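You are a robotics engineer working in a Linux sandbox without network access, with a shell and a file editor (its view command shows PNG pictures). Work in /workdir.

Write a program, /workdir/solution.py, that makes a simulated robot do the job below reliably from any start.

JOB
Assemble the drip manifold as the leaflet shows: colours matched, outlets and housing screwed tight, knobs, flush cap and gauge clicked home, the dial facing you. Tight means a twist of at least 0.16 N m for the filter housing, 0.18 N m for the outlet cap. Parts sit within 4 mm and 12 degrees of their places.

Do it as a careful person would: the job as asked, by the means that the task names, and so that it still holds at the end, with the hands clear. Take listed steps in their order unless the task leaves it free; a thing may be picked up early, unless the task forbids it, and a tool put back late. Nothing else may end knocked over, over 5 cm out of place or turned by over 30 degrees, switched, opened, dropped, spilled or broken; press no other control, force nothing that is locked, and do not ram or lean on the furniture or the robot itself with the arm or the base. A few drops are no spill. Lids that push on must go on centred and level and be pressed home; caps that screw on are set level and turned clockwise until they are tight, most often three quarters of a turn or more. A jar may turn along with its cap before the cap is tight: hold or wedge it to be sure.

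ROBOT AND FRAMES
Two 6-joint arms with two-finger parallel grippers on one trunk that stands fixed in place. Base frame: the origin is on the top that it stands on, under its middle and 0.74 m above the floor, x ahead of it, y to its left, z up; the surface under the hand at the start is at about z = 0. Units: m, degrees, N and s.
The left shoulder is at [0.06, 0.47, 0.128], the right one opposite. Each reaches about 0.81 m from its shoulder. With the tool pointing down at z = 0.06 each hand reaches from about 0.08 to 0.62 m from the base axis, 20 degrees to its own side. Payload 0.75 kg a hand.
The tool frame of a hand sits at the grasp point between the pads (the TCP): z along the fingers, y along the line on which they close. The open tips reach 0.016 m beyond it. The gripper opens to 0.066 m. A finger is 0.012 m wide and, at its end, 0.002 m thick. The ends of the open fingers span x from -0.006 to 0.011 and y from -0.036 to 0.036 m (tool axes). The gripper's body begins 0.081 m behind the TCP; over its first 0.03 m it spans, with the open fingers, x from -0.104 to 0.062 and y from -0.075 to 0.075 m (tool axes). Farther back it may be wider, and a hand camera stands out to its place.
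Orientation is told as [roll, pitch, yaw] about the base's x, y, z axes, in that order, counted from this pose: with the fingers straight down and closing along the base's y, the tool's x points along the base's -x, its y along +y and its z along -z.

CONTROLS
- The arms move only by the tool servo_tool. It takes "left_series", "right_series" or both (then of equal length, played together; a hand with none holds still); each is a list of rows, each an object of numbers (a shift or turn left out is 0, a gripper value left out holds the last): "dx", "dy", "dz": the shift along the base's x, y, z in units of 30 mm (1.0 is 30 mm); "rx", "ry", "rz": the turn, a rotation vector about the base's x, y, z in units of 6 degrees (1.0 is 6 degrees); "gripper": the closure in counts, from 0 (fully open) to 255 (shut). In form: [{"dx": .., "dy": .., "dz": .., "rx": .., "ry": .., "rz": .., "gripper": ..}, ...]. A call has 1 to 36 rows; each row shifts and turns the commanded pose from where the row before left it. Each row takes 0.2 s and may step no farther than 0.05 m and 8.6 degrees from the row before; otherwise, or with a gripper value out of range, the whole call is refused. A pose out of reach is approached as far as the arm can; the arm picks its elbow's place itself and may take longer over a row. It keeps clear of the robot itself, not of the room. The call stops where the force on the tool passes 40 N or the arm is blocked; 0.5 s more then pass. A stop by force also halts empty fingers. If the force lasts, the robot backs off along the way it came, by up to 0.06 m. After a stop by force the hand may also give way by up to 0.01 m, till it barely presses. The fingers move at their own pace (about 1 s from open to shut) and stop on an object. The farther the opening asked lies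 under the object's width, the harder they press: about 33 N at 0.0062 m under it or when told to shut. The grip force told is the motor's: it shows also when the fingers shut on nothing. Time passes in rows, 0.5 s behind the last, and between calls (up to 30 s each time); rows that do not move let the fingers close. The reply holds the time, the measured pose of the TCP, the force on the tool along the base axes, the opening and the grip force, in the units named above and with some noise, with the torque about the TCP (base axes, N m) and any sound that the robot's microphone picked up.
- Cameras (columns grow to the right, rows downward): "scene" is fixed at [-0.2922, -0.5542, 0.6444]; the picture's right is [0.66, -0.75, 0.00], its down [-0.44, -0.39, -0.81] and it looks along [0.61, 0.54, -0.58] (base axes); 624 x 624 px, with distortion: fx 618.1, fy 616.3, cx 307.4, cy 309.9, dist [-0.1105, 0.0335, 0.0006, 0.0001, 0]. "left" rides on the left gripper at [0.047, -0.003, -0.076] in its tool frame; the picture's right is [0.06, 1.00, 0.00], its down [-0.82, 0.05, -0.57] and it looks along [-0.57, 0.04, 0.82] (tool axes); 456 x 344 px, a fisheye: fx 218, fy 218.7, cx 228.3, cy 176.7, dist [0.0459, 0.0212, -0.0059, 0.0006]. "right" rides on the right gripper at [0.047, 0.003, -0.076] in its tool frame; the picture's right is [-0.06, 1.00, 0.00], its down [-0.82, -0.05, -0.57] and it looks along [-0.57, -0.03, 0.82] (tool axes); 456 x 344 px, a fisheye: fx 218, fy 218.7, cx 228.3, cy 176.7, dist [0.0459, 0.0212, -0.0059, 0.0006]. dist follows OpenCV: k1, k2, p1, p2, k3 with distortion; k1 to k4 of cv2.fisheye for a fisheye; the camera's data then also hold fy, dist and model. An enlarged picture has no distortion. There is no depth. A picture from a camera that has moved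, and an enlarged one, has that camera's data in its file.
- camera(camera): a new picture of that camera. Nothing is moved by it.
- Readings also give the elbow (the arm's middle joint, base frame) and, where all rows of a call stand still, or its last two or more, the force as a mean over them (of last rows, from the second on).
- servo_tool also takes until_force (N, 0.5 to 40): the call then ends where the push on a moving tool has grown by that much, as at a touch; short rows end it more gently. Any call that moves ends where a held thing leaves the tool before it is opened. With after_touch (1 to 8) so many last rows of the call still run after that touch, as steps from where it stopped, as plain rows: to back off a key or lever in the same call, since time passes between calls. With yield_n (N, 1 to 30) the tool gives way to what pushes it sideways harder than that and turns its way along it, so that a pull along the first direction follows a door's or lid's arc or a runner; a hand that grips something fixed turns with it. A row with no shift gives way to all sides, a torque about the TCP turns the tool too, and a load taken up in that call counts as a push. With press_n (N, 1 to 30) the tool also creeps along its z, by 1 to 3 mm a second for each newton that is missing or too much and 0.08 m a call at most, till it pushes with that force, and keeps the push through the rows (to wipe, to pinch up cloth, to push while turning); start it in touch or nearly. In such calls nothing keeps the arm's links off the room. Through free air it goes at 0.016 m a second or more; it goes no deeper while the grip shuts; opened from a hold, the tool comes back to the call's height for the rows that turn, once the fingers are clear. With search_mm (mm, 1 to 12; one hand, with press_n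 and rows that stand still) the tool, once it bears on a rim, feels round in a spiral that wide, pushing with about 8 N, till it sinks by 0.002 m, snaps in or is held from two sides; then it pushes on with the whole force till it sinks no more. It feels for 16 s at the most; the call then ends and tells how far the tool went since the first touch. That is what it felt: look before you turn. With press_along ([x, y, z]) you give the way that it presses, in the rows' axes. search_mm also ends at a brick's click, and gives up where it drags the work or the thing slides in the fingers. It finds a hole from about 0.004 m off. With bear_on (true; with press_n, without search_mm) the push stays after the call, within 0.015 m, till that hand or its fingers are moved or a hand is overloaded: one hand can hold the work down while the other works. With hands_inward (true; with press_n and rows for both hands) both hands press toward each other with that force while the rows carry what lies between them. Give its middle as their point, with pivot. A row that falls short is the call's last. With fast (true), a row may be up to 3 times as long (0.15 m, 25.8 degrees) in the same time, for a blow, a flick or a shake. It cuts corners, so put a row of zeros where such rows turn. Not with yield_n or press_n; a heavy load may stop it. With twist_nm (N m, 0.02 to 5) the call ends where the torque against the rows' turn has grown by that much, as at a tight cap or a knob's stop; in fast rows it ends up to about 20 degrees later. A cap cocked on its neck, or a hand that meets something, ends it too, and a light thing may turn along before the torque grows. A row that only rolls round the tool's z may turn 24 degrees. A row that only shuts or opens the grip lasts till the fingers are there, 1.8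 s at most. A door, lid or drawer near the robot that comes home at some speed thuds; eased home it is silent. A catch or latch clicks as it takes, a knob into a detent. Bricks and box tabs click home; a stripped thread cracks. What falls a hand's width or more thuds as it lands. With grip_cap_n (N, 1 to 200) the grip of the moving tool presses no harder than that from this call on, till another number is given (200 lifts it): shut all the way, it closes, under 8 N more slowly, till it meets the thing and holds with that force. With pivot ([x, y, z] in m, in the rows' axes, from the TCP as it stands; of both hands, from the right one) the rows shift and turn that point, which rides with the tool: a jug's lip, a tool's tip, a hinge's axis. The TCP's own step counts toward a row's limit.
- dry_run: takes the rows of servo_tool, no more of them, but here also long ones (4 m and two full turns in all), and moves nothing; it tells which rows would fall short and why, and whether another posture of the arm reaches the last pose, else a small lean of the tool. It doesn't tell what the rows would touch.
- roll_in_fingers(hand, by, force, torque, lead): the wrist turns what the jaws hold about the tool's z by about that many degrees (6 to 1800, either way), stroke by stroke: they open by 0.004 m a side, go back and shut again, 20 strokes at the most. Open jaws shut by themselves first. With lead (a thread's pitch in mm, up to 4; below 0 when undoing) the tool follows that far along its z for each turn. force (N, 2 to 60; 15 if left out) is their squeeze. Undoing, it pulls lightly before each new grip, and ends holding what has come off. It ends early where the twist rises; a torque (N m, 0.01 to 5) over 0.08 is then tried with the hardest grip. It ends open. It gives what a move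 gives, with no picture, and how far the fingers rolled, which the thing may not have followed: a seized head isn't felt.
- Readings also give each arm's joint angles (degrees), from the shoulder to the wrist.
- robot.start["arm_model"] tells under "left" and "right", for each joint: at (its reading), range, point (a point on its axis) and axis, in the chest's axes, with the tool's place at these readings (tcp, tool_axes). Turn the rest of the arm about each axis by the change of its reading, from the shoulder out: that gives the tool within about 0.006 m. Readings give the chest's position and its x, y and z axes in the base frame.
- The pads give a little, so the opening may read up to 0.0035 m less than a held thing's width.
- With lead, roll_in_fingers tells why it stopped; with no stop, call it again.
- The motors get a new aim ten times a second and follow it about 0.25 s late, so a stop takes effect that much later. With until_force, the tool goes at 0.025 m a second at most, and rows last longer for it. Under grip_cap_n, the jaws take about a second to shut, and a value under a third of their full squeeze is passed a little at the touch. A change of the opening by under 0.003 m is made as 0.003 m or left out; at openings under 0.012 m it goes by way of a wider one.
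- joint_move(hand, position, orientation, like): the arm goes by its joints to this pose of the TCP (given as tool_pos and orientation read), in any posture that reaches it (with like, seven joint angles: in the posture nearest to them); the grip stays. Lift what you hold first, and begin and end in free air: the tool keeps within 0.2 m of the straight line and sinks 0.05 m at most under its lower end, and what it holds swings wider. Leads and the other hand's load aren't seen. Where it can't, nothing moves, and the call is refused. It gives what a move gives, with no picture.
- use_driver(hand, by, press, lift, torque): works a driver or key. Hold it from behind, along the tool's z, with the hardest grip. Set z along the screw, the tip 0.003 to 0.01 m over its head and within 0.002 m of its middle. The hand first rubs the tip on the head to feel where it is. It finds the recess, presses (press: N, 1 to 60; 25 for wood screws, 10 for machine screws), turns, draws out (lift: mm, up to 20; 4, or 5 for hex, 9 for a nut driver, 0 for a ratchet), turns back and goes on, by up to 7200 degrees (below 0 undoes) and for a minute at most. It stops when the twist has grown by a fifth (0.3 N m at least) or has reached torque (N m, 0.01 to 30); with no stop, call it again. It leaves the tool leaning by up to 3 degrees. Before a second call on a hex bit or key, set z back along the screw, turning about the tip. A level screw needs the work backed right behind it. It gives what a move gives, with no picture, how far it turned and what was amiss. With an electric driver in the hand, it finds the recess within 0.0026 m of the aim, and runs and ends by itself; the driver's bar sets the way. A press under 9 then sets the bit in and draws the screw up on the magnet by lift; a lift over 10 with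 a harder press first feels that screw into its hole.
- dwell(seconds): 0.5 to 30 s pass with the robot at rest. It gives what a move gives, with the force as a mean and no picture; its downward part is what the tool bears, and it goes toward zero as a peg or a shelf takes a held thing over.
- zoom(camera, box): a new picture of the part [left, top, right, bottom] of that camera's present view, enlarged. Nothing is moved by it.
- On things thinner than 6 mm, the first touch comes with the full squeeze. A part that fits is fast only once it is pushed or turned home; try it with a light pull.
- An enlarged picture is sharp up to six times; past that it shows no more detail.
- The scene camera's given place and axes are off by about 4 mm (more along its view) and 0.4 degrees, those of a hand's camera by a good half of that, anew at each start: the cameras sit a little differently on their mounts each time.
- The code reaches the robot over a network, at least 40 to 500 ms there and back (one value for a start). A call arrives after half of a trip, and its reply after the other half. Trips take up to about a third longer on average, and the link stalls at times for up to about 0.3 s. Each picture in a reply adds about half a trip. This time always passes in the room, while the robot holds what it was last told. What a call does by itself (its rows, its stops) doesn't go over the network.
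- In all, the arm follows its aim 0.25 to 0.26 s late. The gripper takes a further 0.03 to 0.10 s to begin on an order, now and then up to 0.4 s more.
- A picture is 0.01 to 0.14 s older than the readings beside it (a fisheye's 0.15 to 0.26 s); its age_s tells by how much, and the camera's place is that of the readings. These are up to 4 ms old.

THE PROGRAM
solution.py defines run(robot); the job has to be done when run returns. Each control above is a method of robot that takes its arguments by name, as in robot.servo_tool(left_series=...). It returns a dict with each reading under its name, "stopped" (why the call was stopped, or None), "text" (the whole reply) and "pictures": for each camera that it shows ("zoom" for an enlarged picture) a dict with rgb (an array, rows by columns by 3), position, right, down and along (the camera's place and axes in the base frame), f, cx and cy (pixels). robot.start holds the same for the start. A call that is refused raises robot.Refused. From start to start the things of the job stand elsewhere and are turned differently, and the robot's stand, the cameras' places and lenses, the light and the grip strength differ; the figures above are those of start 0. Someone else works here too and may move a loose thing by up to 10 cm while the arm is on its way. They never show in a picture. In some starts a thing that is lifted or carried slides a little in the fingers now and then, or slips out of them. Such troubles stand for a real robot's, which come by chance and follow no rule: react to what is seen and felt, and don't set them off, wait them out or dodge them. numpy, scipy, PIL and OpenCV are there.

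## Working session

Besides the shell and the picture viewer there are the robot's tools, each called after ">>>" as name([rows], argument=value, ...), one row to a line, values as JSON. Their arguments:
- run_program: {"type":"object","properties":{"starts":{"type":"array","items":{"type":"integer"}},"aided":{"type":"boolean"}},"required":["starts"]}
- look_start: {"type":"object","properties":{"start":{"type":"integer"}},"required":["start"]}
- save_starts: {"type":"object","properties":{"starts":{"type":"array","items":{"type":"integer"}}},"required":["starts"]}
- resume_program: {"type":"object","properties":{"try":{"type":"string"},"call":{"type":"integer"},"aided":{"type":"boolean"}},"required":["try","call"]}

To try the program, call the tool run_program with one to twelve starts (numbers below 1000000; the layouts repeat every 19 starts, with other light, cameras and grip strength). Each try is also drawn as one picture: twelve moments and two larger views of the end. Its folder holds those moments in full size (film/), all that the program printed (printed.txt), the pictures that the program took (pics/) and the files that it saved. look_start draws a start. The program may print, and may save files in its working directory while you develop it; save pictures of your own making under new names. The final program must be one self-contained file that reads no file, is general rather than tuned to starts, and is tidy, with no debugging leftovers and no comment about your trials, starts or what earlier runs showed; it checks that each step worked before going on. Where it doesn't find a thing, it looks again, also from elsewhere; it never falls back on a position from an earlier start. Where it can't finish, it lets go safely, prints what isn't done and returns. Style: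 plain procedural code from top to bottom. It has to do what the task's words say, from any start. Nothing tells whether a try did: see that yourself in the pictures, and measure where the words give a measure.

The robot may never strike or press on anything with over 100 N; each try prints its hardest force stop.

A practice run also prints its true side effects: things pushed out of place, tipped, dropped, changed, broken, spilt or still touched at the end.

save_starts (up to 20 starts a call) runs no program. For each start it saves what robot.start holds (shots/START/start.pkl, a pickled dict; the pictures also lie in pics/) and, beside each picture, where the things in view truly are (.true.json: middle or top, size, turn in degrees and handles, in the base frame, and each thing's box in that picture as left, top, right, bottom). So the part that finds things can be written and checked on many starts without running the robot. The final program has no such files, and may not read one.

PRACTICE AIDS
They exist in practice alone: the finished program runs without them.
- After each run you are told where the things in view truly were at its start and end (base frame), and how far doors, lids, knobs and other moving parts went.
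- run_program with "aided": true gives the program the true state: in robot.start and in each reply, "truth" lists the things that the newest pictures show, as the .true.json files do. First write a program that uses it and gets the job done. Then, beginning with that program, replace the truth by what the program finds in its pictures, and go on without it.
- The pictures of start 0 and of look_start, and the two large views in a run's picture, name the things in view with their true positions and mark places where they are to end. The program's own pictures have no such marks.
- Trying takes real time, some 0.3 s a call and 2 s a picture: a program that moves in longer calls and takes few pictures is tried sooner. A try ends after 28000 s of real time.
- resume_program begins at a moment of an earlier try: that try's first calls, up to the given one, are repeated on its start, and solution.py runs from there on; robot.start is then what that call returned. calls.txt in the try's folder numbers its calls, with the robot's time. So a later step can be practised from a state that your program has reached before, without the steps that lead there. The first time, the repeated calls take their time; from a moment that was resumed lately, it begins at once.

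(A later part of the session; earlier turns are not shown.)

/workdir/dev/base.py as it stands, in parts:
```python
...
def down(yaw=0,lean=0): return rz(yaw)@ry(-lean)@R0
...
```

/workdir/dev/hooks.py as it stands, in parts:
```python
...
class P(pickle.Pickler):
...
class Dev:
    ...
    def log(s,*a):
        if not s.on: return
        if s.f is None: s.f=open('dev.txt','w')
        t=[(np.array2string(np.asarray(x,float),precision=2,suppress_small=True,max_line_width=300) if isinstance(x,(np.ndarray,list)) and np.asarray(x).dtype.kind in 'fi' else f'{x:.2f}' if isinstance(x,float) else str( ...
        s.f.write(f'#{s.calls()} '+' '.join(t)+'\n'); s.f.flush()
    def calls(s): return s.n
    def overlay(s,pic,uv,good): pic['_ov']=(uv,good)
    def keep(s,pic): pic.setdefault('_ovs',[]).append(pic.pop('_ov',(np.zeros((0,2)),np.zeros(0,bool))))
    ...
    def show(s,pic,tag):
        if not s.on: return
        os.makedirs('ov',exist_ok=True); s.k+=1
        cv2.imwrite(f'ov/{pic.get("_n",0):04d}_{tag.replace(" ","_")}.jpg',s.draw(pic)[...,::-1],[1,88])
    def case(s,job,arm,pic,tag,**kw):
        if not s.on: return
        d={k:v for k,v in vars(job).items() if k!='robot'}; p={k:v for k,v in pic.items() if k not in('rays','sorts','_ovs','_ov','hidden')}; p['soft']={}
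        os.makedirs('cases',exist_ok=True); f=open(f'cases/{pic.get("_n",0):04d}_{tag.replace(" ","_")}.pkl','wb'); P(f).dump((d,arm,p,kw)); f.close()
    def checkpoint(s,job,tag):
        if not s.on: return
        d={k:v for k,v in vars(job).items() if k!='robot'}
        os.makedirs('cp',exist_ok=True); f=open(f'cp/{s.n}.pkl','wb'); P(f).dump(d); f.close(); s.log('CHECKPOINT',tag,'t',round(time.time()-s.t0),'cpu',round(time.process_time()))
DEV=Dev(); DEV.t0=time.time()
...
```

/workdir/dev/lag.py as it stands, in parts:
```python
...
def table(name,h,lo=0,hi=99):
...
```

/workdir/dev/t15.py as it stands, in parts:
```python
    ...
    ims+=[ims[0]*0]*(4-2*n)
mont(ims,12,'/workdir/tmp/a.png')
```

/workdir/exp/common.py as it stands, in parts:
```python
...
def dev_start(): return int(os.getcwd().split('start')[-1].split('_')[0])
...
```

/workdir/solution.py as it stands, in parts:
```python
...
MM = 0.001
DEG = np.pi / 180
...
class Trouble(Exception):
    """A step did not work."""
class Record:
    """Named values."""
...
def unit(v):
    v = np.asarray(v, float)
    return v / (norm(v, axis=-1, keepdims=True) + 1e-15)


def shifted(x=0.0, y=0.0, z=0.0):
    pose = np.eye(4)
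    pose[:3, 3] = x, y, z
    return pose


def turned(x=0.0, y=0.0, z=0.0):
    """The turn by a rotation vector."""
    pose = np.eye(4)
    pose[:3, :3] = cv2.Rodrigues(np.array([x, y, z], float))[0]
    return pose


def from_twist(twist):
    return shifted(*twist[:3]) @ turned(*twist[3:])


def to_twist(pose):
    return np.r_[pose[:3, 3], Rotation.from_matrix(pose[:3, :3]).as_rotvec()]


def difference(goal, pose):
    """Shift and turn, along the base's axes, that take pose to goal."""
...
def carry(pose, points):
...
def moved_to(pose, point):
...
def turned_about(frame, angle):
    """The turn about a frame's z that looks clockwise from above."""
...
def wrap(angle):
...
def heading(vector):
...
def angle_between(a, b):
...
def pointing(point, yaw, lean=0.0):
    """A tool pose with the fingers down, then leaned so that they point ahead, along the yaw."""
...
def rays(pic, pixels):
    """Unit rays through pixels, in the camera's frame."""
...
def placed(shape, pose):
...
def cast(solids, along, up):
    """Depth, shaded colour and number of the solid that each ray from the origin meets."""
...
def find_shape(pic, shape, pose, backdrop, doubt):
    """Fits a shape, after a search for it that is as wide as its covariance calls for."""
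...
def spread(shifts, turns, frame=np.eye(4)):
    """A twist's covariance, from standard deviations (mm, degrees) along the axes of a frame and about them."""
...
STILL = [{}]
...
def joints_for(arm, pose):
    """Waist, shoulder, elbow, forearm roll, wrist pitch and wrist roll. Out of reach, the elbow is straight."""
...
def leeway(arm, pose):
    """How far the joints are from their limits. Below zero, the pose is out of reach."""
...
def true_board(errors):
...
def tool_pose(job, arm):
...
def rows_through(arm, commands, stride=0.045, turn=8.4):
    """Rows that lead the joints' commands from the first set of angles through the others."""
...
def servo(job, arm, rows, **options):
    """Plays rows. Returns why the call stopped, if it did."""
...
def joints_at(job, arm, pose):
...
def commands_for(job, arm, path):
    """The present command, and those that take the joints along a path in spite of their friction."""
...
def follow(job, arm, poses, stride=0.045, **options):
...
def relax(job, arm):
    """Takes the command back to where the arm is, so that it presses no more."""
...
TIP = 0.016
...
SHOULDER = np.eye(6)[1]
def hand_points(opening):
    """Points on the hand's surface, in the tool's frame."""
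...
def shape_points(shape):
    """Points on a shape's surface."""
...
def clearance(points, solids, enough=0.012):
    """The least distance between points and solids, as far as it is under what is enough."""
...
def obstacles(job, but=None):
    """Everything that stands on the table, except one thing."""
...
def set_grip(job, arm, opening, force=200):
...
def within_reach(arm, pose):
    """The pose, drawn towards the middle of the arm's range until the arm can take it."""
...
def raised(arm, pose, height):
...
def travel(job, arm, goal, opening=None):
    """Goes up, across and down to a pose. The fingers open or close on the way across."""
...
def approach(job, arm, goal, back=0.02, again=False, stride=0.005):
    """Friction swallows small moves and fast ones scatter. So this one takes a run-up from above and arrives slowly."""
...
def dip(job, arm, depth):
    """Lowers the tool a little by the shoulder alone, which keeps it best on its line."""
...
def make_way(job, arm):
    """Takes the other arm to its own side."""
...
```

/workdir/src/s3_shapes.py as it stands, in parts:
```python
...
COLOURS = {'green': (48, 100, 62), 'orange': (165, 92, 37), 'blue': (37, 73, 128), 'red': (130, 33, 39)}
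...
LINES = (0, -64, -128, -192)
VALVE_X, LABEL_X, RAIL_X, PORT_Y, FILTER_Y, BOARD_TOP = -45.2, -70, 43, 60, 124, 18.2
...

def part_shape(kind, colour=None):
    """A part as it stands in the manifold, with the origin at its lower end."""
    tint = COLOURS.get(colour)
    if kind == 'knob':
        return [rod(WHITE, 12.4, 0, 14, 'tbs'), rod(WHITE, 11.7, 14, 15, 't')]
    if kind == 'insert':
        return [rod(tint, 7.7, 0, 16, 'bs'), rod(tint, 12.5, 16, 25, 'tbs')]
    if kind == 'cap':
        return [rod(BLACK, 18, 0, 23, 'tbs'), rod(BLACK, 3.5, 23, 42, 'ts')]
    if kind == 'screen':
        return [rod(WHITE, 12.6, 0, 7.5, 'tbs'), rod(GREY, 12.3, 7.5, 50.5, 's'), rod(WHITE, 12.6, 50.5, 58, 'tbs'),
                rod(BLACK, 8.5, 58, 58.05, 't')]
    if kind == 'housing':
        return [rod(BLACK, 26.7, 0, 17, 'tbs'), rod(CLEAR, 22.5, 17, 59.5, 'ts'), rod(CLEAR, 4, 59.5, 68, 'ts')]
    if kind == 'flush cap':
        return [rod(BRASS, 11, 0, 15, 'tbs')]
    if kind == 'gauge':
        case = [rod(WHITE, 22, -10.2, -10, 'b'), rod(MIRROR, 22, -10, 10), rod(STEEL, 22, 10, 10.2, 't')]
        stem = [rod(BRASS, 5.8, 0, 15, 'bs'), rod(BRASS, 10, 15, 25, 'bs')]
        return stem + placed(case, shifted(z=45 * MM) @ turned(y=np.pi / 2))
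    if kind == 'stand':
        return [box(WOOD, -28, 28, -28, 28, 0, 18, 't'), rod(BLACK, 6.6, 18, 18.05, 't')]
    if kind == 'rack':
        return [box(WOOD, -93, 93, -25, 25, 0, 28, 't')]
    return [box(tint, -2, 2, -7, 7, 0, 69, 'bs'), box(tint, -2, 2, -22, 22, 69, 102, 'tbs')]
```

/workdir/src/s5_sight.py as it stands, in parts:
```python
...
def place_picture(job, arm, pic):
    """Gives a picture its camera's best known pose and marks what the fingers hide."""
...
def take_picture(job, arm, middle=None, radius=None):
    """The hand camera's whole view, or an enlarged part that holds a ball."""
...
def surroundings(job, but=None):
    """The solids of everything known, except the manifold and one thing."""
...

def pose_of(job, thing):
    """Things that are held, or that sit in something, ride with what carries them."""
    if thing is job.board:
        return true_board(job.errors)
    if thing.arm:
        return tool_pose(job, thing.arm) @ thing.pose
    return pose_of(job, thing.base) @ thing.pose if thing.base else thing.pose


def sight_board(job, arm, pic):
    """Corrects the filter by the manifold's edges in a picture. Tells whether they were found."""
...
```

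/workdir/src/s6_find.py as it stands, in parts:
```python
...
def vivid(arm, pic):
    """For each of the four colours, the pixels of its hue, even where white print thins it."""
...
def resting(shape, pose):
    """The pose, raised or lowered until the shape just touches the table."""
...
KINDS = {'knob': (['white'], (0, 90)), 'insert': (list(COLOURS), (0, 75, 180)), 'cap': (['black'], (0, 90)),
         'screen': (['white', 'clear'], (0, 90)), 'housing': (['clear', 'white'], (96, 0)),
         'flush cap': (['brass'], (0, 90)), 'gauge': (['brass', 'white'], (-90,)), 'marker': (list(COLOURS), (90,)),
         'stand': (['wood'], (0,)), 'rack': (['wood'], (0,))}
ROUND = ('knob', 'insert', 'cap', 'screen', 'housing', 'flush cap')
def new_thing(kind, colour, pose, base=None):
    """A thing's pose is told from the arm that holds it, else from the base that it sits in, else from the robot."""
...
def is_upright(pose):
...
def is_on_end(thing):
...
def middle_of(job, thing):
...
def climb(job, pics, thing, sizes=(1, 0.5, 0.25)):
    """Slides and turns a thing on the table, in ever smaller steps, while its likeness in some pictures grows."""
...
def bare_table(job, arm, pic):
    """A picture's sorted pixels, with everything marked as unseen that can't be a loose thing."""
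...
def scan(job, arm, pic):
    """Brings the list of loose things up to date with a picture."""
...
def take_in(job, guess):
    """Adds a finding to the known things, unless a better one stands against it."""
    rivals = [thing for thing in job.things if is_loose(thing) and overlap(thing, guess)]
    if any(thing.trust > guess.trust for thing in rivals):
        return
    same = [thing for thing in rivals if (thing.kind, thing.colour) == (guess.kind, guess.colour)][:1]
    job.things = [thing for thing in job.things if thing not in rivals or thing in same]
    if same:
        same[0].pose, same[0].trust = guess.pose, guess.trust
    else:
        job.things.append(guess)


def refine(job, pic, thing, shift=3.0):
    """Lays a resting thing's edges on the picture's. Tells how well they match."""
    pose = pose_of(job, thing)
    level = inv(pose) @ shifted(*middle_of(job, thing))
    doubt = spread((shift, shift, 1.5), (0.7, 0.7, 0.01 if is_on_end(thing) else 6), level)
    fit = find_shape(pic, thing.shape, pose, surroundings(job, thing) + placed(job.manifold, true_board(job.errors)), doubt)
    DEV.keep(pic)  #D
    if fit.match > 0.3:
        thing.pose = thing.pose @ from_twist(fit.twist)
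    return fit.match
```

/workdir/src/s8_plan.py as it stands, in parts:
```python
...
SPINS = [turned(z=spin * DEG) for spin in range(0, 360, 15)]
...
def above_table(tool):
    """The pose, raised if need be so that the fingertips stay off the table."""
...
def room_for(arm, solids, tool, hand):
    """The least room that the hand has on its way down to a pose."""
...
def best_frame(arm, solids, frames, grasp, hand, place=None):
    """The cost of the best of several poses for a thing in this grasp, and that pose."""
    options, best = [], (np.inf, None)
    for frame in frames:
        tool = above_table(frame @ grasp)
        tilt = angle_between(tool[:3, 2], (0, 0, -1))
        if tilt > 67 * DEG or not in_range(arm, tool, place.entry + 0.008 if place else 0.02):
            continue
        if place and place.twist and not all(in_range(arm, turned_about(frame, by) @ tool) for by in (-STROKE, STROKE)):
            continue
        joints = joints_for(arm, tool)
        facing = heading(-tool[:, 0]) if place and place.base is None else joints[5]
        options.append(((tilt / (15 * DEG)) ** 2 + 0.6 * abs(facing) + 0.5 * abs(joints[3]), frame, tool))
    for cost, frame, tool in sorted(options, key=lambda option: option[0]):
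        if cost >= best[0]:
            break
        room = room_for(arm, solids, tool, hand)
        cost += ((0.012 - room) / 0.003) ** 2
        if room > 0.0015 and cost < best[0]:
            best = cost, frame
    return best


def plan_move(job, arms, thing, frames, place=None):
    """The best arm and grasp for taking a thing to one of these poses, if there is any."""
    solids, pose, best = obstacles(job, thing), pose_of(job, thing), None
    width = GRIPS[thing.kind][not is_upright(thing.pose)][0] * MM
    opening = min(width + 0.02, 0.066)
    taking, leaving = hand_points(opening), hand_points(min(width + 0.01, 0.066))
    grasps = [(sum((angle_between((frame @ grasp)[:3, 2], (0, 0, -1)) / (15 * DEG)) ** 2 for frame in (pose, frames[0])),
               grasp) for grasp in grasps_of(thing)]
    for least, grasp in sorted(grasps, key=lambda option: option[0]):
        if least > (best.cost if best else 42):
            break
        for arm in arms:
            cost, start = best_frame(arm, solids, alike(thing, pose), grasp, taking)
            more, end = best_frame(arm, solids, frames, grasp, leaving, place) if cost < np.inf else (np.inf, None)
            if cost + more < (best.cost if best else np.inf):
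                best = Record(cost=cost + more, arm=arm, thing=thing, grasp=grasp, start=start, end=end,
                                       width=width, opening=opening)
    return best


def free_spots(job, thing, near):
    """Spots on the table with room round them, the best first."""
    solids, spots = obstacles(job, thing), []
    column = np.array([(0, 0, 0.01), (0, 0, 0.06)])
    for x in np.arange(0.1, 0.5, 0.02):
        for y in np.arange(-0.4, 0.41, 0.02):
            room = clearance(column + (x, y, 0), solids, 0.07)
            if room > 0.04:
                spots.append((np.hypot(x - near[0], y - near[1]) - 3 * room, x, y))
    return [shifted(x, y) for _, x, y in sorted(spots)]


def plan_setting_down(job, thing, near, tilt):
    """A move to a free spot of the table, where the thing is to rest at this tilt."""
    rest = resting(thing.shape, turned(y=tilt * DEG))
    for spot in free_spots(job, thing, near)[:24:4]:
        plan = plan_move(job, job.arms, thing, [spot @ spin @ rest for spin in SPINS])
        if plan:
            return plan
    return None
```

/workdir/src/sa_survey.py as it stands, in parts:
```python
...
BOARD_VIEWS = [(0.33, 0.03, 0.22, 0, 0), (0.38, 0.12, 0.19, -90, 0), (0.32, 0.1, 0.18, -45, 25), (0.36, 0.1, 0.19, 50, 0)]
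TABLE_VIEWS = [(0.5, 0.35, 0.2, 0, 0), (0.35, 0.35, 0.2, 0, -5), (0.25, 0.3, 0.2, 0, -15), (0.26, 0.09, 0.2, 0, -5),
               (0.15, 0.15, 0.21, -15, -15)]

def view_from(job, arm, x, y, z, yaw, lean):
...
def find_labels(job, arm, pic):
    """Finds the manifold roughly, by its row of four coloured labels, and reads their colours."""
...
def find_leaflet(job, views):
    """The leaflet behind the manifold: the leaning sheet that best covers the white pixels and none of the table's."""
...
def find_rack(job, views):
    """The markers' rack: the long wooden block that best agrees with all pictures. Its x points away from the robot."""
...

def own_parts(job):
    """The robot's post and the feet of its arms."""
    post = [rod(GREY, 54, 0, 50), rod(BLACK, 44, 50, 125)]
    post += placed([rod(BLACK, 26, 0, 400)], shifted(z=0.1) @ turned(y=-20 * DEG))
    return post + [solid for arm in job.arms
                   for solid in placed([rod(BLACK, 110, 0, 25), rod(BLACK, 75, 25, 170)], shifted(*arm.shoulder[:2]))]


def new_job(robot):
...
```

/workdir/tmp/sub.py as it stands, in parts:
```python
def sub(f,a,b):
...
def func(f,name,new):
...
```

```bash
cd /workdir && python - <<'E'
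import sys; sys.path.insert(0,'/workdir/tmp')
from sub import *
sub('s6_find.py','''    if same:
        same[0].pose, same[0].trust = guess.pose, guess.trust
''','''    if same:
        unturned = is_on_end(guess) and guess.pose[:3, 2] @ same[0].pose[:3, 2] > 0.9
        same[0].pose = moved_to(same[0].pose, guess.pose[:3, 3]) if unturned else guess.pose
        same[0].trust = guess.trust
''')
sub('s8_plan.py',"if place and place.base is None else","if place else")
func('s8_plan.py','free_spots','''
def free_spots(job, thing, arm):
    """Spots on the table with room round them and within an arm's easy reach, the best first."""
    solids, spots = obstacles(job, thing), []
    here = pose_of(job, thing)[:3, 3]
    near = here if norm((here - arm.shoulder)[:2]) < 0.5 else (0.22, 0)
    for x in np.arange(0.1, 0.5, 0.02):
        for y in np.arange(-0.4, 0.41, 0.02):
            if 0.24 < np.hypot(x - arm.shoulder[0], y - arm.shoulder[1]) < 0.55:
                room = clearance(np.array([(x, y, 0.01), (x, y, 0.06)]), solids, 0.07)
                if room > 0.035:
                    spots.append((np.hypot(x - near[0], y - near[1]) - 3 * room, x, y))
    return [shifted(x, y) for _, x, y in sorted(spots)]
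''')
func('s8_plan.py','plan_setting_down','''
def plan_setting_down(job, thing, arm, tilt):
    """A move to a spot from which this arm can take the thing on. If it is to lie, its upper end is towards the arm."""
    plans, rest = [], resting(thing.shape, turned(y=tilt * DEG))
    for rank, spot in enumerate(free_spots(job, thing, arm)[:28:4]):
        frames = [spot @ spin @ rest for spin in SPINS]
        if tilt:
            frames = [frame for frame in frames if frame[:2, 2] @ unit((arm.shoulder - spot[:3, 3])[:2]) > 0.8]
        plan = plan_move(job, [thing.arm] if thing.arm else job.arms, thing, frames)
        if plan:
            plans.append((plan.cost + rank / 2, rank, plan))
            if plan.room > 0.008 and plan.tilt < 10 * DEG + abs(np.arccos(pose_of(job, thing)[2, 2]) - abs(tilt) * DEG) / 2:
                break
    return min(plans)[2] if plans else None
''')
sub('s8_plan.py','''                best = Record(cost=cost + more, arm=arm, thing=thing, grasp=grasp, start=start, end=end,
                                       width=width, opening=opening)
    return best''','''                best = Record(cost=cost + more, arm=arm, thing=thing, grasp=grasp, start=start, end=end, width=width,
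                              opening=opening, room=room_for(arm, solids, end @ grasp, leaving),
                              tilt=angle_between((end @ grasp)[:3, 2], (0, 0, -1)))
    return best''')
sub('s8_plan.py',"plan_move(job, [thing.arm] if thing.arm else job.arms, thing, frames)","plan_move(job, job.arms, thing, frames)")
sub('sa_survey.py','(0.15, 0.15, 0.21, -15, -15)]','(0.15, 0.17, 0.21, -10, -24)]')
sub('sa_survey.py','def own_parts(','''def find_markers(job, rack):
    """Looks at the markers' faces from the robot's side, for their colours and their exact places."""
    arm = min(job.arms, key=lambda arm: norm(arm.shoulder - rack.pose[:3, 3]))
    markers = [new_thing('marker', 'red', shifted(x * MM, 0, 5 * MM), rack) for x in RACK_SLOTS]
    job.things += markers
    for back, height in ((0.06, 0.2), (0.1, 0.19), (0.02, 0.22)):
        make_way(job, arm)
        travel(job, arm, within_reach(arm, rack.pose @ pointing((-back, 0, height), 0, 10 * DEG)), 0.066)
        pic = take_picture(job, arm)
        climb(job, [bare_table(job, arm, pic)], rack, (2, 1, 0.5))
        pic = take_picture(job, arm, carry(rack.pose, (0, 0, 0.06)), 0.11)
        refine(job, pic, rack, 4)
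        pixels = np.argwhere(~pic['hidden'][::2, ::2])[:, ::-1] * 2
        flags = [placed(marker.shape, inv(pic['pose']) @ pose_of(job, marker))[1] for marker in markers]
        which, hues = cast(flags, rays(pic, pixels), np.zeros(3))[2], vivid(arm, pic)[pixels[:, 1], pixels[:, 0]]
        shares = np.array([hues[which == slot].sum(0) / max((which == slot).sum(), 100) for slot in range(len(markers))])
        DEV.log('markers', shares.max(1), shares.argmax(1))  #D
        if shares.max(1).min() > 0.3 and len(set(shares.argmax(1))) == len(markers):
            for marker, number in zip(markers, shares.argmax(1)):
                marker.colour = list(COLOURS)[number]
                marker.shape = part_shape('marker', marker.colour)
            for marker in markers:
                refine(job, pic, marker)
                DEV.log('marker', marker.colour, to_twist(marker.pose) / np.r_[[MM] * 3, [DEG] * 3])  #D
            DEV.show(pic, 'markers'); DEV.case(job, arm, pic, 'markers')  #D
            return
    raise Trouble('the markers in the rack could not be told apart')


def survey(job):
    """Calibrates both arms on the manifold and finds everything that is on the table."""
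    views = []
    for arm in job.arms:
        sightings = 0
        for view in BOARD_VIEWS + SPARE_VIEWS:
            views.append((arm, view_from(job, arm, *view)))
            if job.labels or find_labels(job, *views[-1]):
                sightings += sight_board(job, *views[-1])
            if sightings == len(BOARD_VIEWS):
                break
        if sightings < 2:
            raise Trouble('the manifold was not found')
        views += [(arm, view_from(job, arm, *view)) for view in TABLE_VIEWS]
    for arm, pic in views:
        place_picture(job, arm, pic)
    job.fixtures = own_parts(job) + find_leaflet(job, views)
    rack = find_rack(job, views)
    if not rack:
        raise Trouble('the rack with the markers was not found')
    job.things.append(rack)
    find_markers(job, rack)
    for arm, pic in views:
        scan(job, arm, pic)
    DEV.things(job)  #D


def own_parts(''')
sub('sa_survey.py','TABLE_VIEWS =','SPARE_VIEWS = [(0.38, 0.08, 0.2, 0, 0), (0.28, 0.05, 0.22, -20, 10), (0.36, 0.2, 0.22, -30, 0)]\nTABLE_VIEWS =')
sub('s3_shapes.py','''def part_shape(''','''RACK_SLOTS = (-69, -23, 23, 69)


def part_shape(''')
sub('../workdir/dev/hooks.py','    def calls(s)','''    def things(s,job): s.log('things',' '.join(f"{t.colour or ''} {t.kind}{t.pose[:2,3].round(2)}/{np.degrees(np.arccos(np.clip(t.pose[2,2],-1,1))):.0f}/{t.trust:.2f}" for t in job.things if not t.base))
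    def state(s,job,arm,tag,*a):
        r=job.reply; h=arm.hand; s.log(tag,*a,'t',r['clock'],'F',np.array(r.get(h+'_mean force',r[h+'_ft_force'])),'T',np.array(r[h+'_wrist_torque']),'open',r[h+'_opening']*1e3,r[h+'_grip_force'])
    def calls(s)''')
E
cat > src/s9_handle.py <<'E'
# ---------------------------------------------------------------- taking and setting down

HOVER = 0.06
DOWN = [0, 0, -1]


def close_up(job, arm, thing, margin=0.025):
    radius = norm(np.ptp(shape_points(thing.shape), axis=0)) / 2 + margin
    return take_picture(job, arm, middle_of(job, thing), radius)


def check_in_hand(job, arm, pic):
    """Measures how the held thing sits in the fingers. Tells how well it matched."""
    thing = arm.held
    doubt = spread((2.5, 1, 2), (1.5, 3, 1.5), inv(thing.pose) @ shifted(z=TIP))
    fit = find_shape(pic, thing.shape, pic['tool'] @ thing.pose, backdrop_for(job, thing), doubt)
    DEV.case(job, arm, pic, 'hand ' + thing.kind); DEV.keep(pic); DEV.show(pic, 'hand ' + thing.kind)  #D
    if fit.match > 0.3:
        thing.pose = thing.pose @ from_twist(fit.twist)
    DEV.log('in hand', to_twist(thing.pose @ arm.grasp) / np.r_[[MM] * 3, [DEG] * 3], 'match', fit.match, fit.count)  #D
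    return fit.match


def take(job, plan):
    """Grips a thing as planned, after a close look at it, and lifts it."""
    arm, thing = plan.arm, plan.thing
    thing.pose = thing.pose @ inv(pose_of(job, thing)) @ plan.start
    DEV.log('TAKE', thing.colour, thing.kind, arm.hand, plan.start[:3, 3], 'cost', plan.cost, 'tilt', plan.tilt / DEG, 'room', plan.room / MM, 't', job.reply['clock'])  #D

    def grasp():
        return above_table(pose_of(job, thing) @ plan.grasp)

    make_way(job, arm)
    travel(job, arm, raised(arm, grasp(), HOVER), plan.opening)
    pic = take_picture(job, arm)
    scan(job, arm, pic)
    DEV.case(job, arm, pic, 'hover ' + thing.kind); DEV.show(pic, 'hover ' + thing.kind)  #D
    if thing not in job.things or (abs(difference(pose_of(job, thing), plan.start)) > np.repeat((0.02, 0.4), 3)).any():
        raise Trouble('the %s is not where it was' % thing.kind)
    for attempt in range(4):
        pic = close_up(job, arm, thing)
        DEV.case(job, arm, pic, 'look ' + thing.kind, i=job.things.index(thing))  #D
        match = refine(job, pic, thing, 2 if attempt else 3)
        miss = difference(grasp(), tool_pose(job, arm))
        DEV.show(pic, 'look ' + thing.kind); DEV.log('look', match, 'miss', miss[:3] / MM, miss[3:] / DEG)  #D
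        if norm(miss[:2]) < 0.002 + 0.0005 * attempt and abs(miss[2]) < 0.0025:
            break
        if attempt == 0 and (match < 0.25 or room_for(arm, obstacles(job, thing), grasp(), hand_points(plan.opening)) < 0):
            thing.trust -= 0.3
            raise Trouble('the %s cannot be taken as planned' % thing.kind)
        approach(job, arm, shifted(z=0 if attempt else 0.001) @ grasp(), 0.02 if attempt else 0.03, attempt > 0)
    width = set_grip(job, arm, 0)
    DEV.state(job, arm, 'shut')  #D
    if not max(plan.width - 0.005, 0.0005) < width < plan.width + 0.003:
        set_grip(job, arm, plan.opening)
        thing.trust -= 0.3
        raise Trouble('the fingers did not get hold of the %s' % thing.kind)
    thing.pose = inv(tool_pose(job, arm)) @ pose_of(job, thing)
    thing.pose = shifted(y=-carry(thing.pose, plan.grasp[:3, 3])[1]) @ thing.pose
    thing.arm, thing.base, arm.held, arm.grasp, arm.width = arm, None, thing, plan.grasp, plan.width
    follow(job, arm, [raised(arm, tool_pose(job, arm), height) for height in (0.015, 0.03, 0.05)], 0.02)
    check_in_hand(job, arm, close_up(job, arm, thing))


def loosen(job, arm, base, pose):
    """Opens the fingers round the held thing, which then rests in a base, or on the table, at this pose."""
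    thing = arm.held
    relax(job, arm)
    thing.arm, thing.base, thing.pose, arm.held = None, base, pose, None
    set_grip(job, arm, arm.width + 0.011)


def withdraw(job, arm):
    follow(job, arm, [raised(arm, tool_pose(job, arm), height) for height in (0.015, 0.035, HOVER)], 0.025)


def set_down(job, arm, frame):
    """Lowers the held thing on to the table and lets go of it there."""
    thing = arm.held
    travel(job, arm, raised(arm, frame @ inv(thing.pose), 0.04))
    check_in_hand(job, arm, close_up(job, arm, thing))
    approach(job, arm, shifted(z=0.004) @ within_reach(arm, frame @ inv(thing.pose)), 0.025)
    dip(job, arm, (pose_of(job, thing) @ inv(frame))[2, 3] * 0 + pose_of(job, thing)[2, 3] - frame[2, 3] + 0.004)
    DEV.state(job, arm, 'down', (pose_of(job, thing)[:3, 3] - frame[:3, 3]) / MM)  #D
    loosen(job, arm, None, moved_to(frame, np.r_[pose_of(job, thing)[:2, 3], frame[2, 3]]))
    thing.trust = 0.7
    withdraw(job, arm)


# ---------------------------------------------------------------- mounting

def seat_of(job, place):
    return pose_of(job, place.base) @ place.frame


def offset_from(job, place, thing):
    """Where a thing's lower end is, told from where it belongs."""
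    return (inv(seat_of(job, place)) @ pose_of(job, thing))[:3, 3]


def over_seat(job, arm, place, height):
    """The tool's pose that holds its load so high over the seat."""
    return shifted(z=height) @ seat_of(job, place) @ inv(arm.held.pose)


def sight_base(job, arm, place, pic):
    found = sight_board(job, arm, pic) if place.base is job.board else refine(job, pic, place.base) > 0.3
    DEV.keep(pic)  #D
    return found


def line_up(job, arm, place, height, tolerance):
    """Brings the held thing closely over its place, by what one picture shows of both."""
    for attempt in range(6):
        gap = 0.0045 if attempt else 0.007
        approach(job, arm, within_reach(arm, over_seat(job, arm, place, height + gap)), again=attempt > 0)
        if attempt in (0, 3):
            pic = take_picture(job, arm, carry(seat_of(job, place), (0, 0, height + 0.01)), 0.06)
            sight_base(job, arm, place, pic)
            check_in_hand(job, arm, pic)
        offset = offset_from(job, place, arm.held)
        DEV.log('line up', offset / MM - (0, 0, height / MM))  #D
        if norm(offset[:2]) < tolerance * (1 + attempt / 8):
            return


def sink(job, arm, place):
    """Lowers the held thing till it bears where it should. If it catches on a rim, feels for the way in."""
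    def height():
        return offset_from(job, place, arm.held)[2]

    aim, searches = height(), 0
    for _ in range(12):
        step = min(0.008, max(height() - place.bears, 0) + 0.003)
        dip(job, arm, step)
        aim -= step
        DEV.state(job, arm, 'dip', offset_from(job, place, arm.held) / MM, 'aim', aim / MM)  #D
        if height() < place.bears + 0.002:
            return True
        if height() - aim > 0.0045:
            if searches == 2:
                break
            servo(job, arm, STILL * 3, press_n=8, press_along=DOWN, search_mm=4)
            DEV.state(job, arm, 'searched', offset_from(job, place, arm.held) / MM)  #D
            aim, searches = height(), searches + 1
            if aim < place.bears + 0.002:
                return True
    return False


def press(job, arm, force):
    """Presses straight down. Tells whether something clicked."""
    servo(job, arm, STILL * 14, press_n=force, press_along=DOWN)
    DEV.state(job, arm, 'pressed', force)  #D
    return 'snap' in job.heard or 'click' in job.heard


def free_turn(job, arm, place, tool, sense):
    """How far the hand can go round the seat's axis, clockwise (1) or back (-1)."""
    solids, hand = obstacles(job, place.thing), hand_points(min(arm.width + 0.011, 0.066))
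    for angle in np.arange(5, 305, 5) * DEG:
        turned_tool = turned_about(seat_of(job, place), sense * angle) @ tool
        if (leeway(arm, turned_tool) < 0.5 * DEG or sense * joints_for(arm, turned_tool)[5] > 158 * DEG
                or clearance(carry(turned_tool, hand), solids) < 0.002):
            break
    return angle - 5 * DEG


def go_round(job, arm, place, angle, pitch, push, **options):
    """Turns the hand about the seat's axis, following a thread. Tells how far it got."""
    tool, seat = tool_pose(job, arm), seat_of(job, place)
    path = [shifted(z=-pitch * by / (2 * np.pi)) @ turned_about(seat, by) @ tool
            for by in np.linspace(0, angle, 2 + int(abs(angle) / (8.3 * DEG)))[1:]]
    commands = commands_for(job, arm, [joints_at(job, arm, pose) for pose in path])
    commands[1:] = [command + SHOULDER * push for command in commands[1:]]
    servo(job, arm, rows_through(arm, commands, turn=8.55) + STILL, **options)
    return angle + wrap(-difference(tool_pose(job, arm), path[-1])[5])


def screw(job, arm, place):
    """Turns the held thing clockwise, stroke by stroke, till it is tight."""
    thing, total = arm.held, 0
    for _ in range(16):
        span = free_turn(job, arm, place, tool_pose(job, arm), 1)
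        total += go_round(job, arm, place, span, PITCH, 0.3 * DEG, twist_nm=place.twist)
        height = offset_from(job, place, thing)[2]
        DEV.state(job, arm, 'stroke', span / DEG, 'total', total / DEG, offset_from(job, place, thing) / MM, job.reply['stopped'])  #D
        if job.reply['stopped']:
            DEV.checkpoint(job, 'twisted')  #D
            return True
        loosen(job, arm, place.base, place.frame @ shifted(z=height))
        go_round(job, arm, place, -free_turn(job, arm, place, tool_pose(job, arm), -1), 0, 0)
        sight_board(job, arm, take_picture(job, arm))
        spin = heading((inv(seat_of(job, place)) @ tool_pose(job, arm) @ inv(arm.grasp))[:, 0])
        frame = seat_of(job, place) @ shifted(z=height) @ turned(z=spin)
        for attempt in range(3):
            miss = difference(frame @ arm.grasp, tool_pose(job, arm))
            DEV.log('regrip', miss[:3] / MM, miss[3:] / DEG)  #D
            if norm(miss[:2]) < 0.0015 and abs(miss[2]) < 0.003 and norm(miss[3:]) < 3 * DEG:
                break
            approach(job, arm, frame @ arm.grasp, 0.012, attempt > 0)
        set_grip(job, arm, 0, SCREW_GRIP)
        thing.arm, thing.base, thing.pose, arm.held = arm, None, inv(tool_pose(job, arm)) @ frame, thing
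    return False


PITCH = 0.0035
SCREW_GRIP = 200


def inspect(job, arm, place):
    """Looks at a thing that was put in its place. Tells how high it sits, or None if it is not seen there."""
    thing, pic = place.thing, close_up(job, arm, place.thing, 0.035)
    sight_base(job, arm, place, pic)
    DEV.case(job, arm, pic, 'check ' + thing.kind, i=job.things.index(thing))  #D
    fit = find_shape(pic, thing.shape, pose_of(job, thing), backdrop_for(job, thing),
                     spread((0.5, 0.5, 3), (1.5, 1.5, 0.01 if thing.kind in ROUND else 5)))
    DEV.keep(pic); DEV.show(pic, 'check ' + thing.kind); DEV.log('check', fit.match, fit.count, to_twist(inv(seat_of(job, place)) @ fit.pose) / np.r_[[MM] * 3, [DEG] * 3])  #D
    return (inv(seat_of(job, place)) @ fit.pose)[2, 3] if fit.match > 0.25 else None


def mount(job, arm, place):
    """Puts the held thing in its place, clicks or screws it home and checks it."""
    thing = place.thing = arm.held
    travel(job, arm, raised(arm, over_seat(job, arm, place, place.entry), 0.03))
    pic = take_picture(job, arm)
    sight_base(job, arm, place, pic)
    DEV.show(pic, 'base'); DEV.checkpoint(job, 'over ' + thing.kind)  #D
    job.heard = ''
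    for attempt in range(3):
        if place.entry > place.mouth:
            line_up(job, arm, place, place.entry, 0.003)
        line_up(job, arm, place, place.mouth, 0.0009)
        if sink(job, arm, place):
            break
        relax(job, arm)
        follow(job, arm, [within_reach(arm, over_seat(job, arm, place, place.entry + 0.015))], 0.02)
    else:
        raise Trouble('the %s would not go in' % thing.kind)
    if place.click:
        press(job, arm, place.click)
        DEV.log('after press', offset_from(job, place, thing) / MM)  #D
    if place.twist:
        screw(job, arm, place)
    if arm.held:
        loosen(job, arm, place.base, place.frame)
    withdraw(job, arm)
    inspect(job, arm, place)
E
cat > src/sb_run.py <<'E'
# ---------------------------------------------------------------- the job

def new_place(base, kind, colour, x, y, seat, mouth, bears=None, entry=None, click=0, twist=0, any_yaw=None):
    """Heights (mm) of the part's lower end: at home, at the rim, where it first bears, and clear of everything."""
    pose = shifted(x * MM, y * MM, seat * MM)
    frames = [pose @ spin for spin in SPINS] if kind in ROUND or any_yaw else [pose]
    return Record(base=base, kind=kind, colour=colour, frames=frames, frame=pose, thing=None, click=click, twist=twist,
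                  mouth=(mouth - seat) * MM, bears=((bears or seat) - seat) * MM, entry=((entry or mouth) - seat) * MM)


def leaflet_steps(job):
    """The places on the manifold, in the leaflet's order."""
    board, lines = job.board, list(zip(job.labels, LINES))
    return ([new_place(board, 'knob', None, VALVE_X, y, 48, 56, 49, click=28) for _, y in lines]
            + [new_place(board, 'insert', colour, 0, y, 62, 78) for colour, y in lines]
            + [new_place(board, 'cap', None, 0, y, 66, 87, 74, twist=0.25) for _, y in lines]
            + [new_place(board, 'screen', None, 0, FILTER_Y, 63, 74.2),
               new_place(board, 'housing', None, 0, FILTER_Y, 63, 74.2, 70, 121, twist=0.25),
               new_place(board, 'flush cap', None, 0, FILTER_Y, 123, 131, 124, click=28),
               new_place(board, 'gauge', None, 0, PORT_Y, 57.5, 72.2, 60, click=28)]
            + [new_place(board, 'marker', colour, RAIL_X, y, 22, 42.3) for colour, y in lines])


def serving_arms(job, place):
    """The arms that reach a place well, the nearer one first."""
    def distance(arm):
        return norm((seat_of(job, place)[:3, 3] - arm.shoulder)[:2])

    near, far = sorted(job.arms, key=distance)
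    limit = 0.56 if place.twist else 0.62 if place.kind in ROUND else 0.8
    return [near, far] if distance(far) < limit else [near]


def plan_mounting(job, thing, place):
    frames = [pose_of(job, place.base) @ frame for frame in place.frames]
    return plan_move(job, serving_arms(job, place), thing, frames, place)


def carry_out(job, plan, place=None):
    if place:
        place.frame = inv(pose_of(job, place.base)) @ plan.end
    take(job, plan)
    if place:
        mount(job, plan.arm, place)
    else:
        set_down(job, plan.arm, plan.end)


def prepare(job, thing, place):
    """Brings a thing a step nearer to standing where the arm that mounts it can take it."""
    pose, arm, lying = pose_of(job, thing), serving_arms(job, place)[0], max(KINDS[thing.kind][1][:2], key=abs)
    plan = None
    if thing.kind in ROUND and pose[2, 2] > -0.7:
        plan = plan_setting_down(job, thing, arm, 0)
    elif thing.kind == 'gauge' and not is_upright(pose):
        stand = max((other for other in job.things if other.kind == 'stand'), key=lambda other: other.trust)
        holder = new_place(stand, 'gauge', None, 0, 0, 3, 18, any_yaw=True)
        plan = plan_mounting(job, thing, holder)
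        if plan:
            return carry_out(job, plan, holder)
        arm = serving_arms(job, holder)[0]
    if not plan and not is_upright(pose):
        plan = plan_setting_down(job, thing, arm, lying)
    if not plan:
        raise Trouble('there is no way to take the %s' % thing.kind)
    carry_out(job, plan)


def fill(job, place):
    """Gets the right thing into a place."""
    for _ in range(4):
        arm = serving_arms(job, place)[0]
        things = [thing for thing in job.things
                  if (thing.kind, thing.colour) == (place.kind, place.colour) and thing.base is not job.board]
        if not things:
            raise Trouble('no %s is to be seen' % place.kind)
        thing = min(things, key=lambda thing: norm(middle_of(job, thing) - arm.shoulder) + 3 * max(0.8 - thing.trust, 0))
        plan = is_upright(pose_of(job, thing)) and plan_mounting(job, thing, place)
        if plan and (plan.tilt < 25 * DEG or thing.kind not in ROUND):
            return carry_out(job, plan, place)
        prepare(job, thing, place)
E
python - <<'E'
import sys; sys.path.insert(0,'/workdir/tmp')
from sub import *
sub('s9_handle.py',"(pose_of(job, thing) @ inv(frame))[2, 3] * 0 + ","")
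sub('s6_find.py',"surroundings(job, thing) + placed(job.manifold, true_board(job.errors)), doubt)","backdrop_for(job, thing), doubt)")
sub('s5_sight.py',"def pose_of(",'''def backdrop_for(job, thing):
    return surroundings(job, thing) + placed(job.manifold, true_board(job.errors))


def pose_of(''')
E
cat > exp/e10.py <<'E'
def run(robot):
    job=new_job(robot); survey(job); DEV.checkpoint(job,'surveyed'); P=leaflet_steps(job)
    for k in {0:[6,10,0],2:[4,8],3:[12,13,14],7:[15,16,17]}[dev_start()%19]:
        try: fill(job,P[k]); DEV.checkpoint(job,'done %d'%k)
        except Trouble as t: DEV.log('TROUBLE',t); return
E
python build.py dev solution.py exp/common.py exp/e10.py && python -m pyflakes solution.py 2>/dev/null | head; cat > dev/t16.py <<'E'
from t14 import *
for s in map(int,sys.argv[1:]):
    V=list(views(s)); job=V[0][0]; job.board=Record(); job.things=[]
    job.fixtures=own_parts(job)+find_leaflet(job,[(a,p) for _,a,p in V]); rack=find_rack(job,[(a,p) for _,a,p in V]); job.things=[rack]+[new_thing('marker',c,shifted(x*MM,0,.005),rack) for x,c in zip((-69,-23,23,69),('blue','green','red','orange'))]
    for _,arm,pic in V: scan(job,arm,pic)
    import solution; out=[]
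    def co(job,plan,place=None):
        t=plan.thing; out.append('%s%s/%.0f/%.0f/%.0f'%(plan.arm.hand[0],'' if place and place.base is job.board else '*',angle_between((plan.start@plan.grasp)[:3,2],(0,0,-1))/DEG,plan.tilt/DEG,plan.cost))
        t.base=place.base if place else None; t.pose=inv(pose_of(job,t.base))@plan.end if place else plan.end
        if place: place.thing=t
    solution.carry_out=co; t0=time.time()
    for p in leaflet_steps(job):
        out.append('|'+p.kind[:3])
        try: fill(job,p)
        except Trouble as t: out.append('FAIL '+str(t))
    print(s,round(time.time()-t0),' '.join(out))
E
cd dev; python t16.py 0 1 2 3 4 > ../tmp/o1 2>&1 & python t16.py 5 7 8 10 12 > ../tmp/o2 2>&1; wait; cat ../tmp/o1 ../tmp/o2 | cut -c1-600
```

```text
0 8 |kno r/8/8/3 |kno r/0/0/3 |kno r/8/8/4 |kno r/0/0/3 |ins l/8/8/9 |ins r/0/0/8 |ins r/0/0/8 |ins l*/0/0/0 r/0/0/8 |cap l/8/8/2 |cap r/0/0/1 |cap r/0/0/1 |cap l*/0/0/0 r/0/0/1 |scr l/0/0/0 |hou l*/36/60/24 l/0/0/0 |flu l/0/0/9 |gau FAIL there is no way to take the gauge |mar r/30/30/10 |mar r/15/15/4 |mar r/0/0/1 |mar r/0/0/2
1 6 |kno r/0/0/3 |kno r/0/0/3 |kno r/8/8/4 |kno r/0/0/3 |ins l*/0/0/0 r/8/8/8 |ins l*/0/0/0 r/0/0/8 |ins r/0/0/8 |ins r/15/15/9 |cap r/8/8/2 |cap r/0/0/1 |cap r/0/0/1 |cap r/15/15/3 |scr l/0/0/0 |hou l*/44/53/24 l/0/0/0 |flu l/0/0/9 |gau l*/45/45/20 l/15/15/4 |mar r/23/23/7 |mar r/0/0/2 |mar r/0/0/1 |mar r/0/0/2
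2 7 |kno r/8/8/3 |kno r/8/8/4 |kno r/0/0/3 |kno r/0/0/4 |ins r/15/15/9 |ins r/8/8/8 |ins r/8/8/8 |ins l*/0/0/0 r/8/8/8 |cap l/15/15/4 |cap r/8/8/2 |cap r/8/8/2 |cap l*/0/0/0 r/0/0/1 |scr l/8/8/1 |hou l*/36/60/32 l/0/0/0 |flu l/0/0/9 |gau l*/38/53/20 l/8/8/2 |mar r/38/38/15 |mar r/23/23/7 |mar r/8/8/2 |mar r/0/0/2
3 7 |kno l/0/0/3 |kno r/0/0/3 |kno r/0/0/3 |kno r/0/0/3 |ins l/15/15/9 |ins l*/0/0/0 r/8/8/8 |ins r/8/8/8 |ins r/8/8/8 |cap l/8/8/2 |cap r/8/8/2 |cap r/0/0/1 |cap l*/0/0/0 r/0/0/1 |scr l/0/0/0 |hou l*/36/60/35 l/0/0/0 |flu l/0/0/9 |gau r*/38/53/19 l/0/0/1 |mar r/38/38/15 |mar r/23/23/7 |mar r/8/8/2 |mar r/0/0/2
4 7 |kno r/8/8/3 |kno r/0/0/3 |kno r/0/0/3 |kno r/8/8/3 |ins l/15/15/9 |ins r/8/8/8 |ins r/8/8/8 |ins r/8/8/9 |cap l/15/15/4 |cap r/8/8/2 |cap r/0/0/1 |cap r/0/0/1 |scr l/0/0/0 |hou l*/44/53/23 l/0/0/0 |flu l/0/0/9 |gau l*/30/60/21 l/8/8/2 |mar r/38/38/15 |mar r/23/23/7 |mar r/8/8/2 |mar r/0/0/2
5 6 |kno l/0/0/3 |kno l/0/0/3 |kno r/0/0/3 |kno r/0/0/3 |ins l/0/0/8 |ins l/8/8/8 |ins r/0/0/8 |ins r/8/8/8 |cap l/0/0/1 |cap l/15/15/4 |cap r/0/0/1 |cap r/8/8/2 |scr l/0/0/0 |hou l*/44/53/24 l/0/0/0 |flu l/0/0/9 |gau l*/38/53/21 l/0/0/1 |mar r/53/53/28 |mar r/30/30/10 |mar r/15/15/4 |mar r/0/0/1
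7 6 |kno l/8/8/3 |kno r/0/0/3 |kno r/0/0/3 |kno r/0/0/3 |ins l/15/15/9 |ins l*/0/0/0 r/8/8/8 |ins r/8/8/9 |ins r/8/8/8 |cap l/15/15/4 |cap r/8/8/2 |cap r/0/0/1 |cap r/0/0/1 |scr l/0/0/0 |hou l*/36/60/24 l/0/0/0 |flu l/0/0/9 |gau l*/30/60/22 l/8/8/2 |mar r/38/38/15 |mar r/23/23/7 |mar r/0/0/2 |mar r/0/0/2
8 7 |kno l/8/8/3 |kno r/0/0/3 |kno r/0/0/3 |kno r/0/0/3 |ins l/0/0/8 |ins l/8/8/8 |ins r/8/8/8 |ins l*/0/0/0 r/0/0/8 |cap l/0/0/1 |cap r/8/8/2 |cap r/0/0/1 |cap r/0/0/1 |scr l/0/0/0 |hou l*/36/60/24 l/0/0/0 |flu l/0/0/9 |gau l*/8/8/2 l*/38/53/20 l/0/0/1 |mar r/30/30/10 |mar r/15/15/4 |mar r/0/0/1 |mar r/0/0/2
10 7 |kno r/8/8/3 |kno r/0/0/3 |kno r/0/0/3 |kno r/0/0/3 |ins l/15/15/9 |ins l*/0/0/0 r/8/8/8 |ins r/8/8/8 |ins r/8/8/8 |cap l/15/15/4 |cap r/8/8/3 |cap r/0/0/1 |cap r/0/0/1 |scr l/0/0/0 |hou l*/44/53/23 l/0/0/0 |flu l/0/0/9 |gau l*/38/53/19 l/8/8/2 |mar r/38/38/15 |mar r/23/23/7 |mar r/8/8/2 |mar r/0/0/2
12 8 |kno r/0/0/3 |kno r/0/0/3 |kno r/8/8/3 |kno r/0/0/3 |ins r/8/8/8 |ins r/15/15/9 |ins r/8/8/8 |ins r/8/8/8 |cap r/8/8/2 |cap r/0/0/1 |cap r/23/23/6 |cap l*/15/15/3 r*/45/45/23 r/0/0/1 |scr l/8/8/1 |hou l*/36/60/25 l/8/8/1 |flu l/8/8/10 |gau l*/38/53/19 l/23/23/6 |mar r/23/23/7 |mar r/8/8/2 |mar r/0/0/2 |mar r/0/0/2
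```

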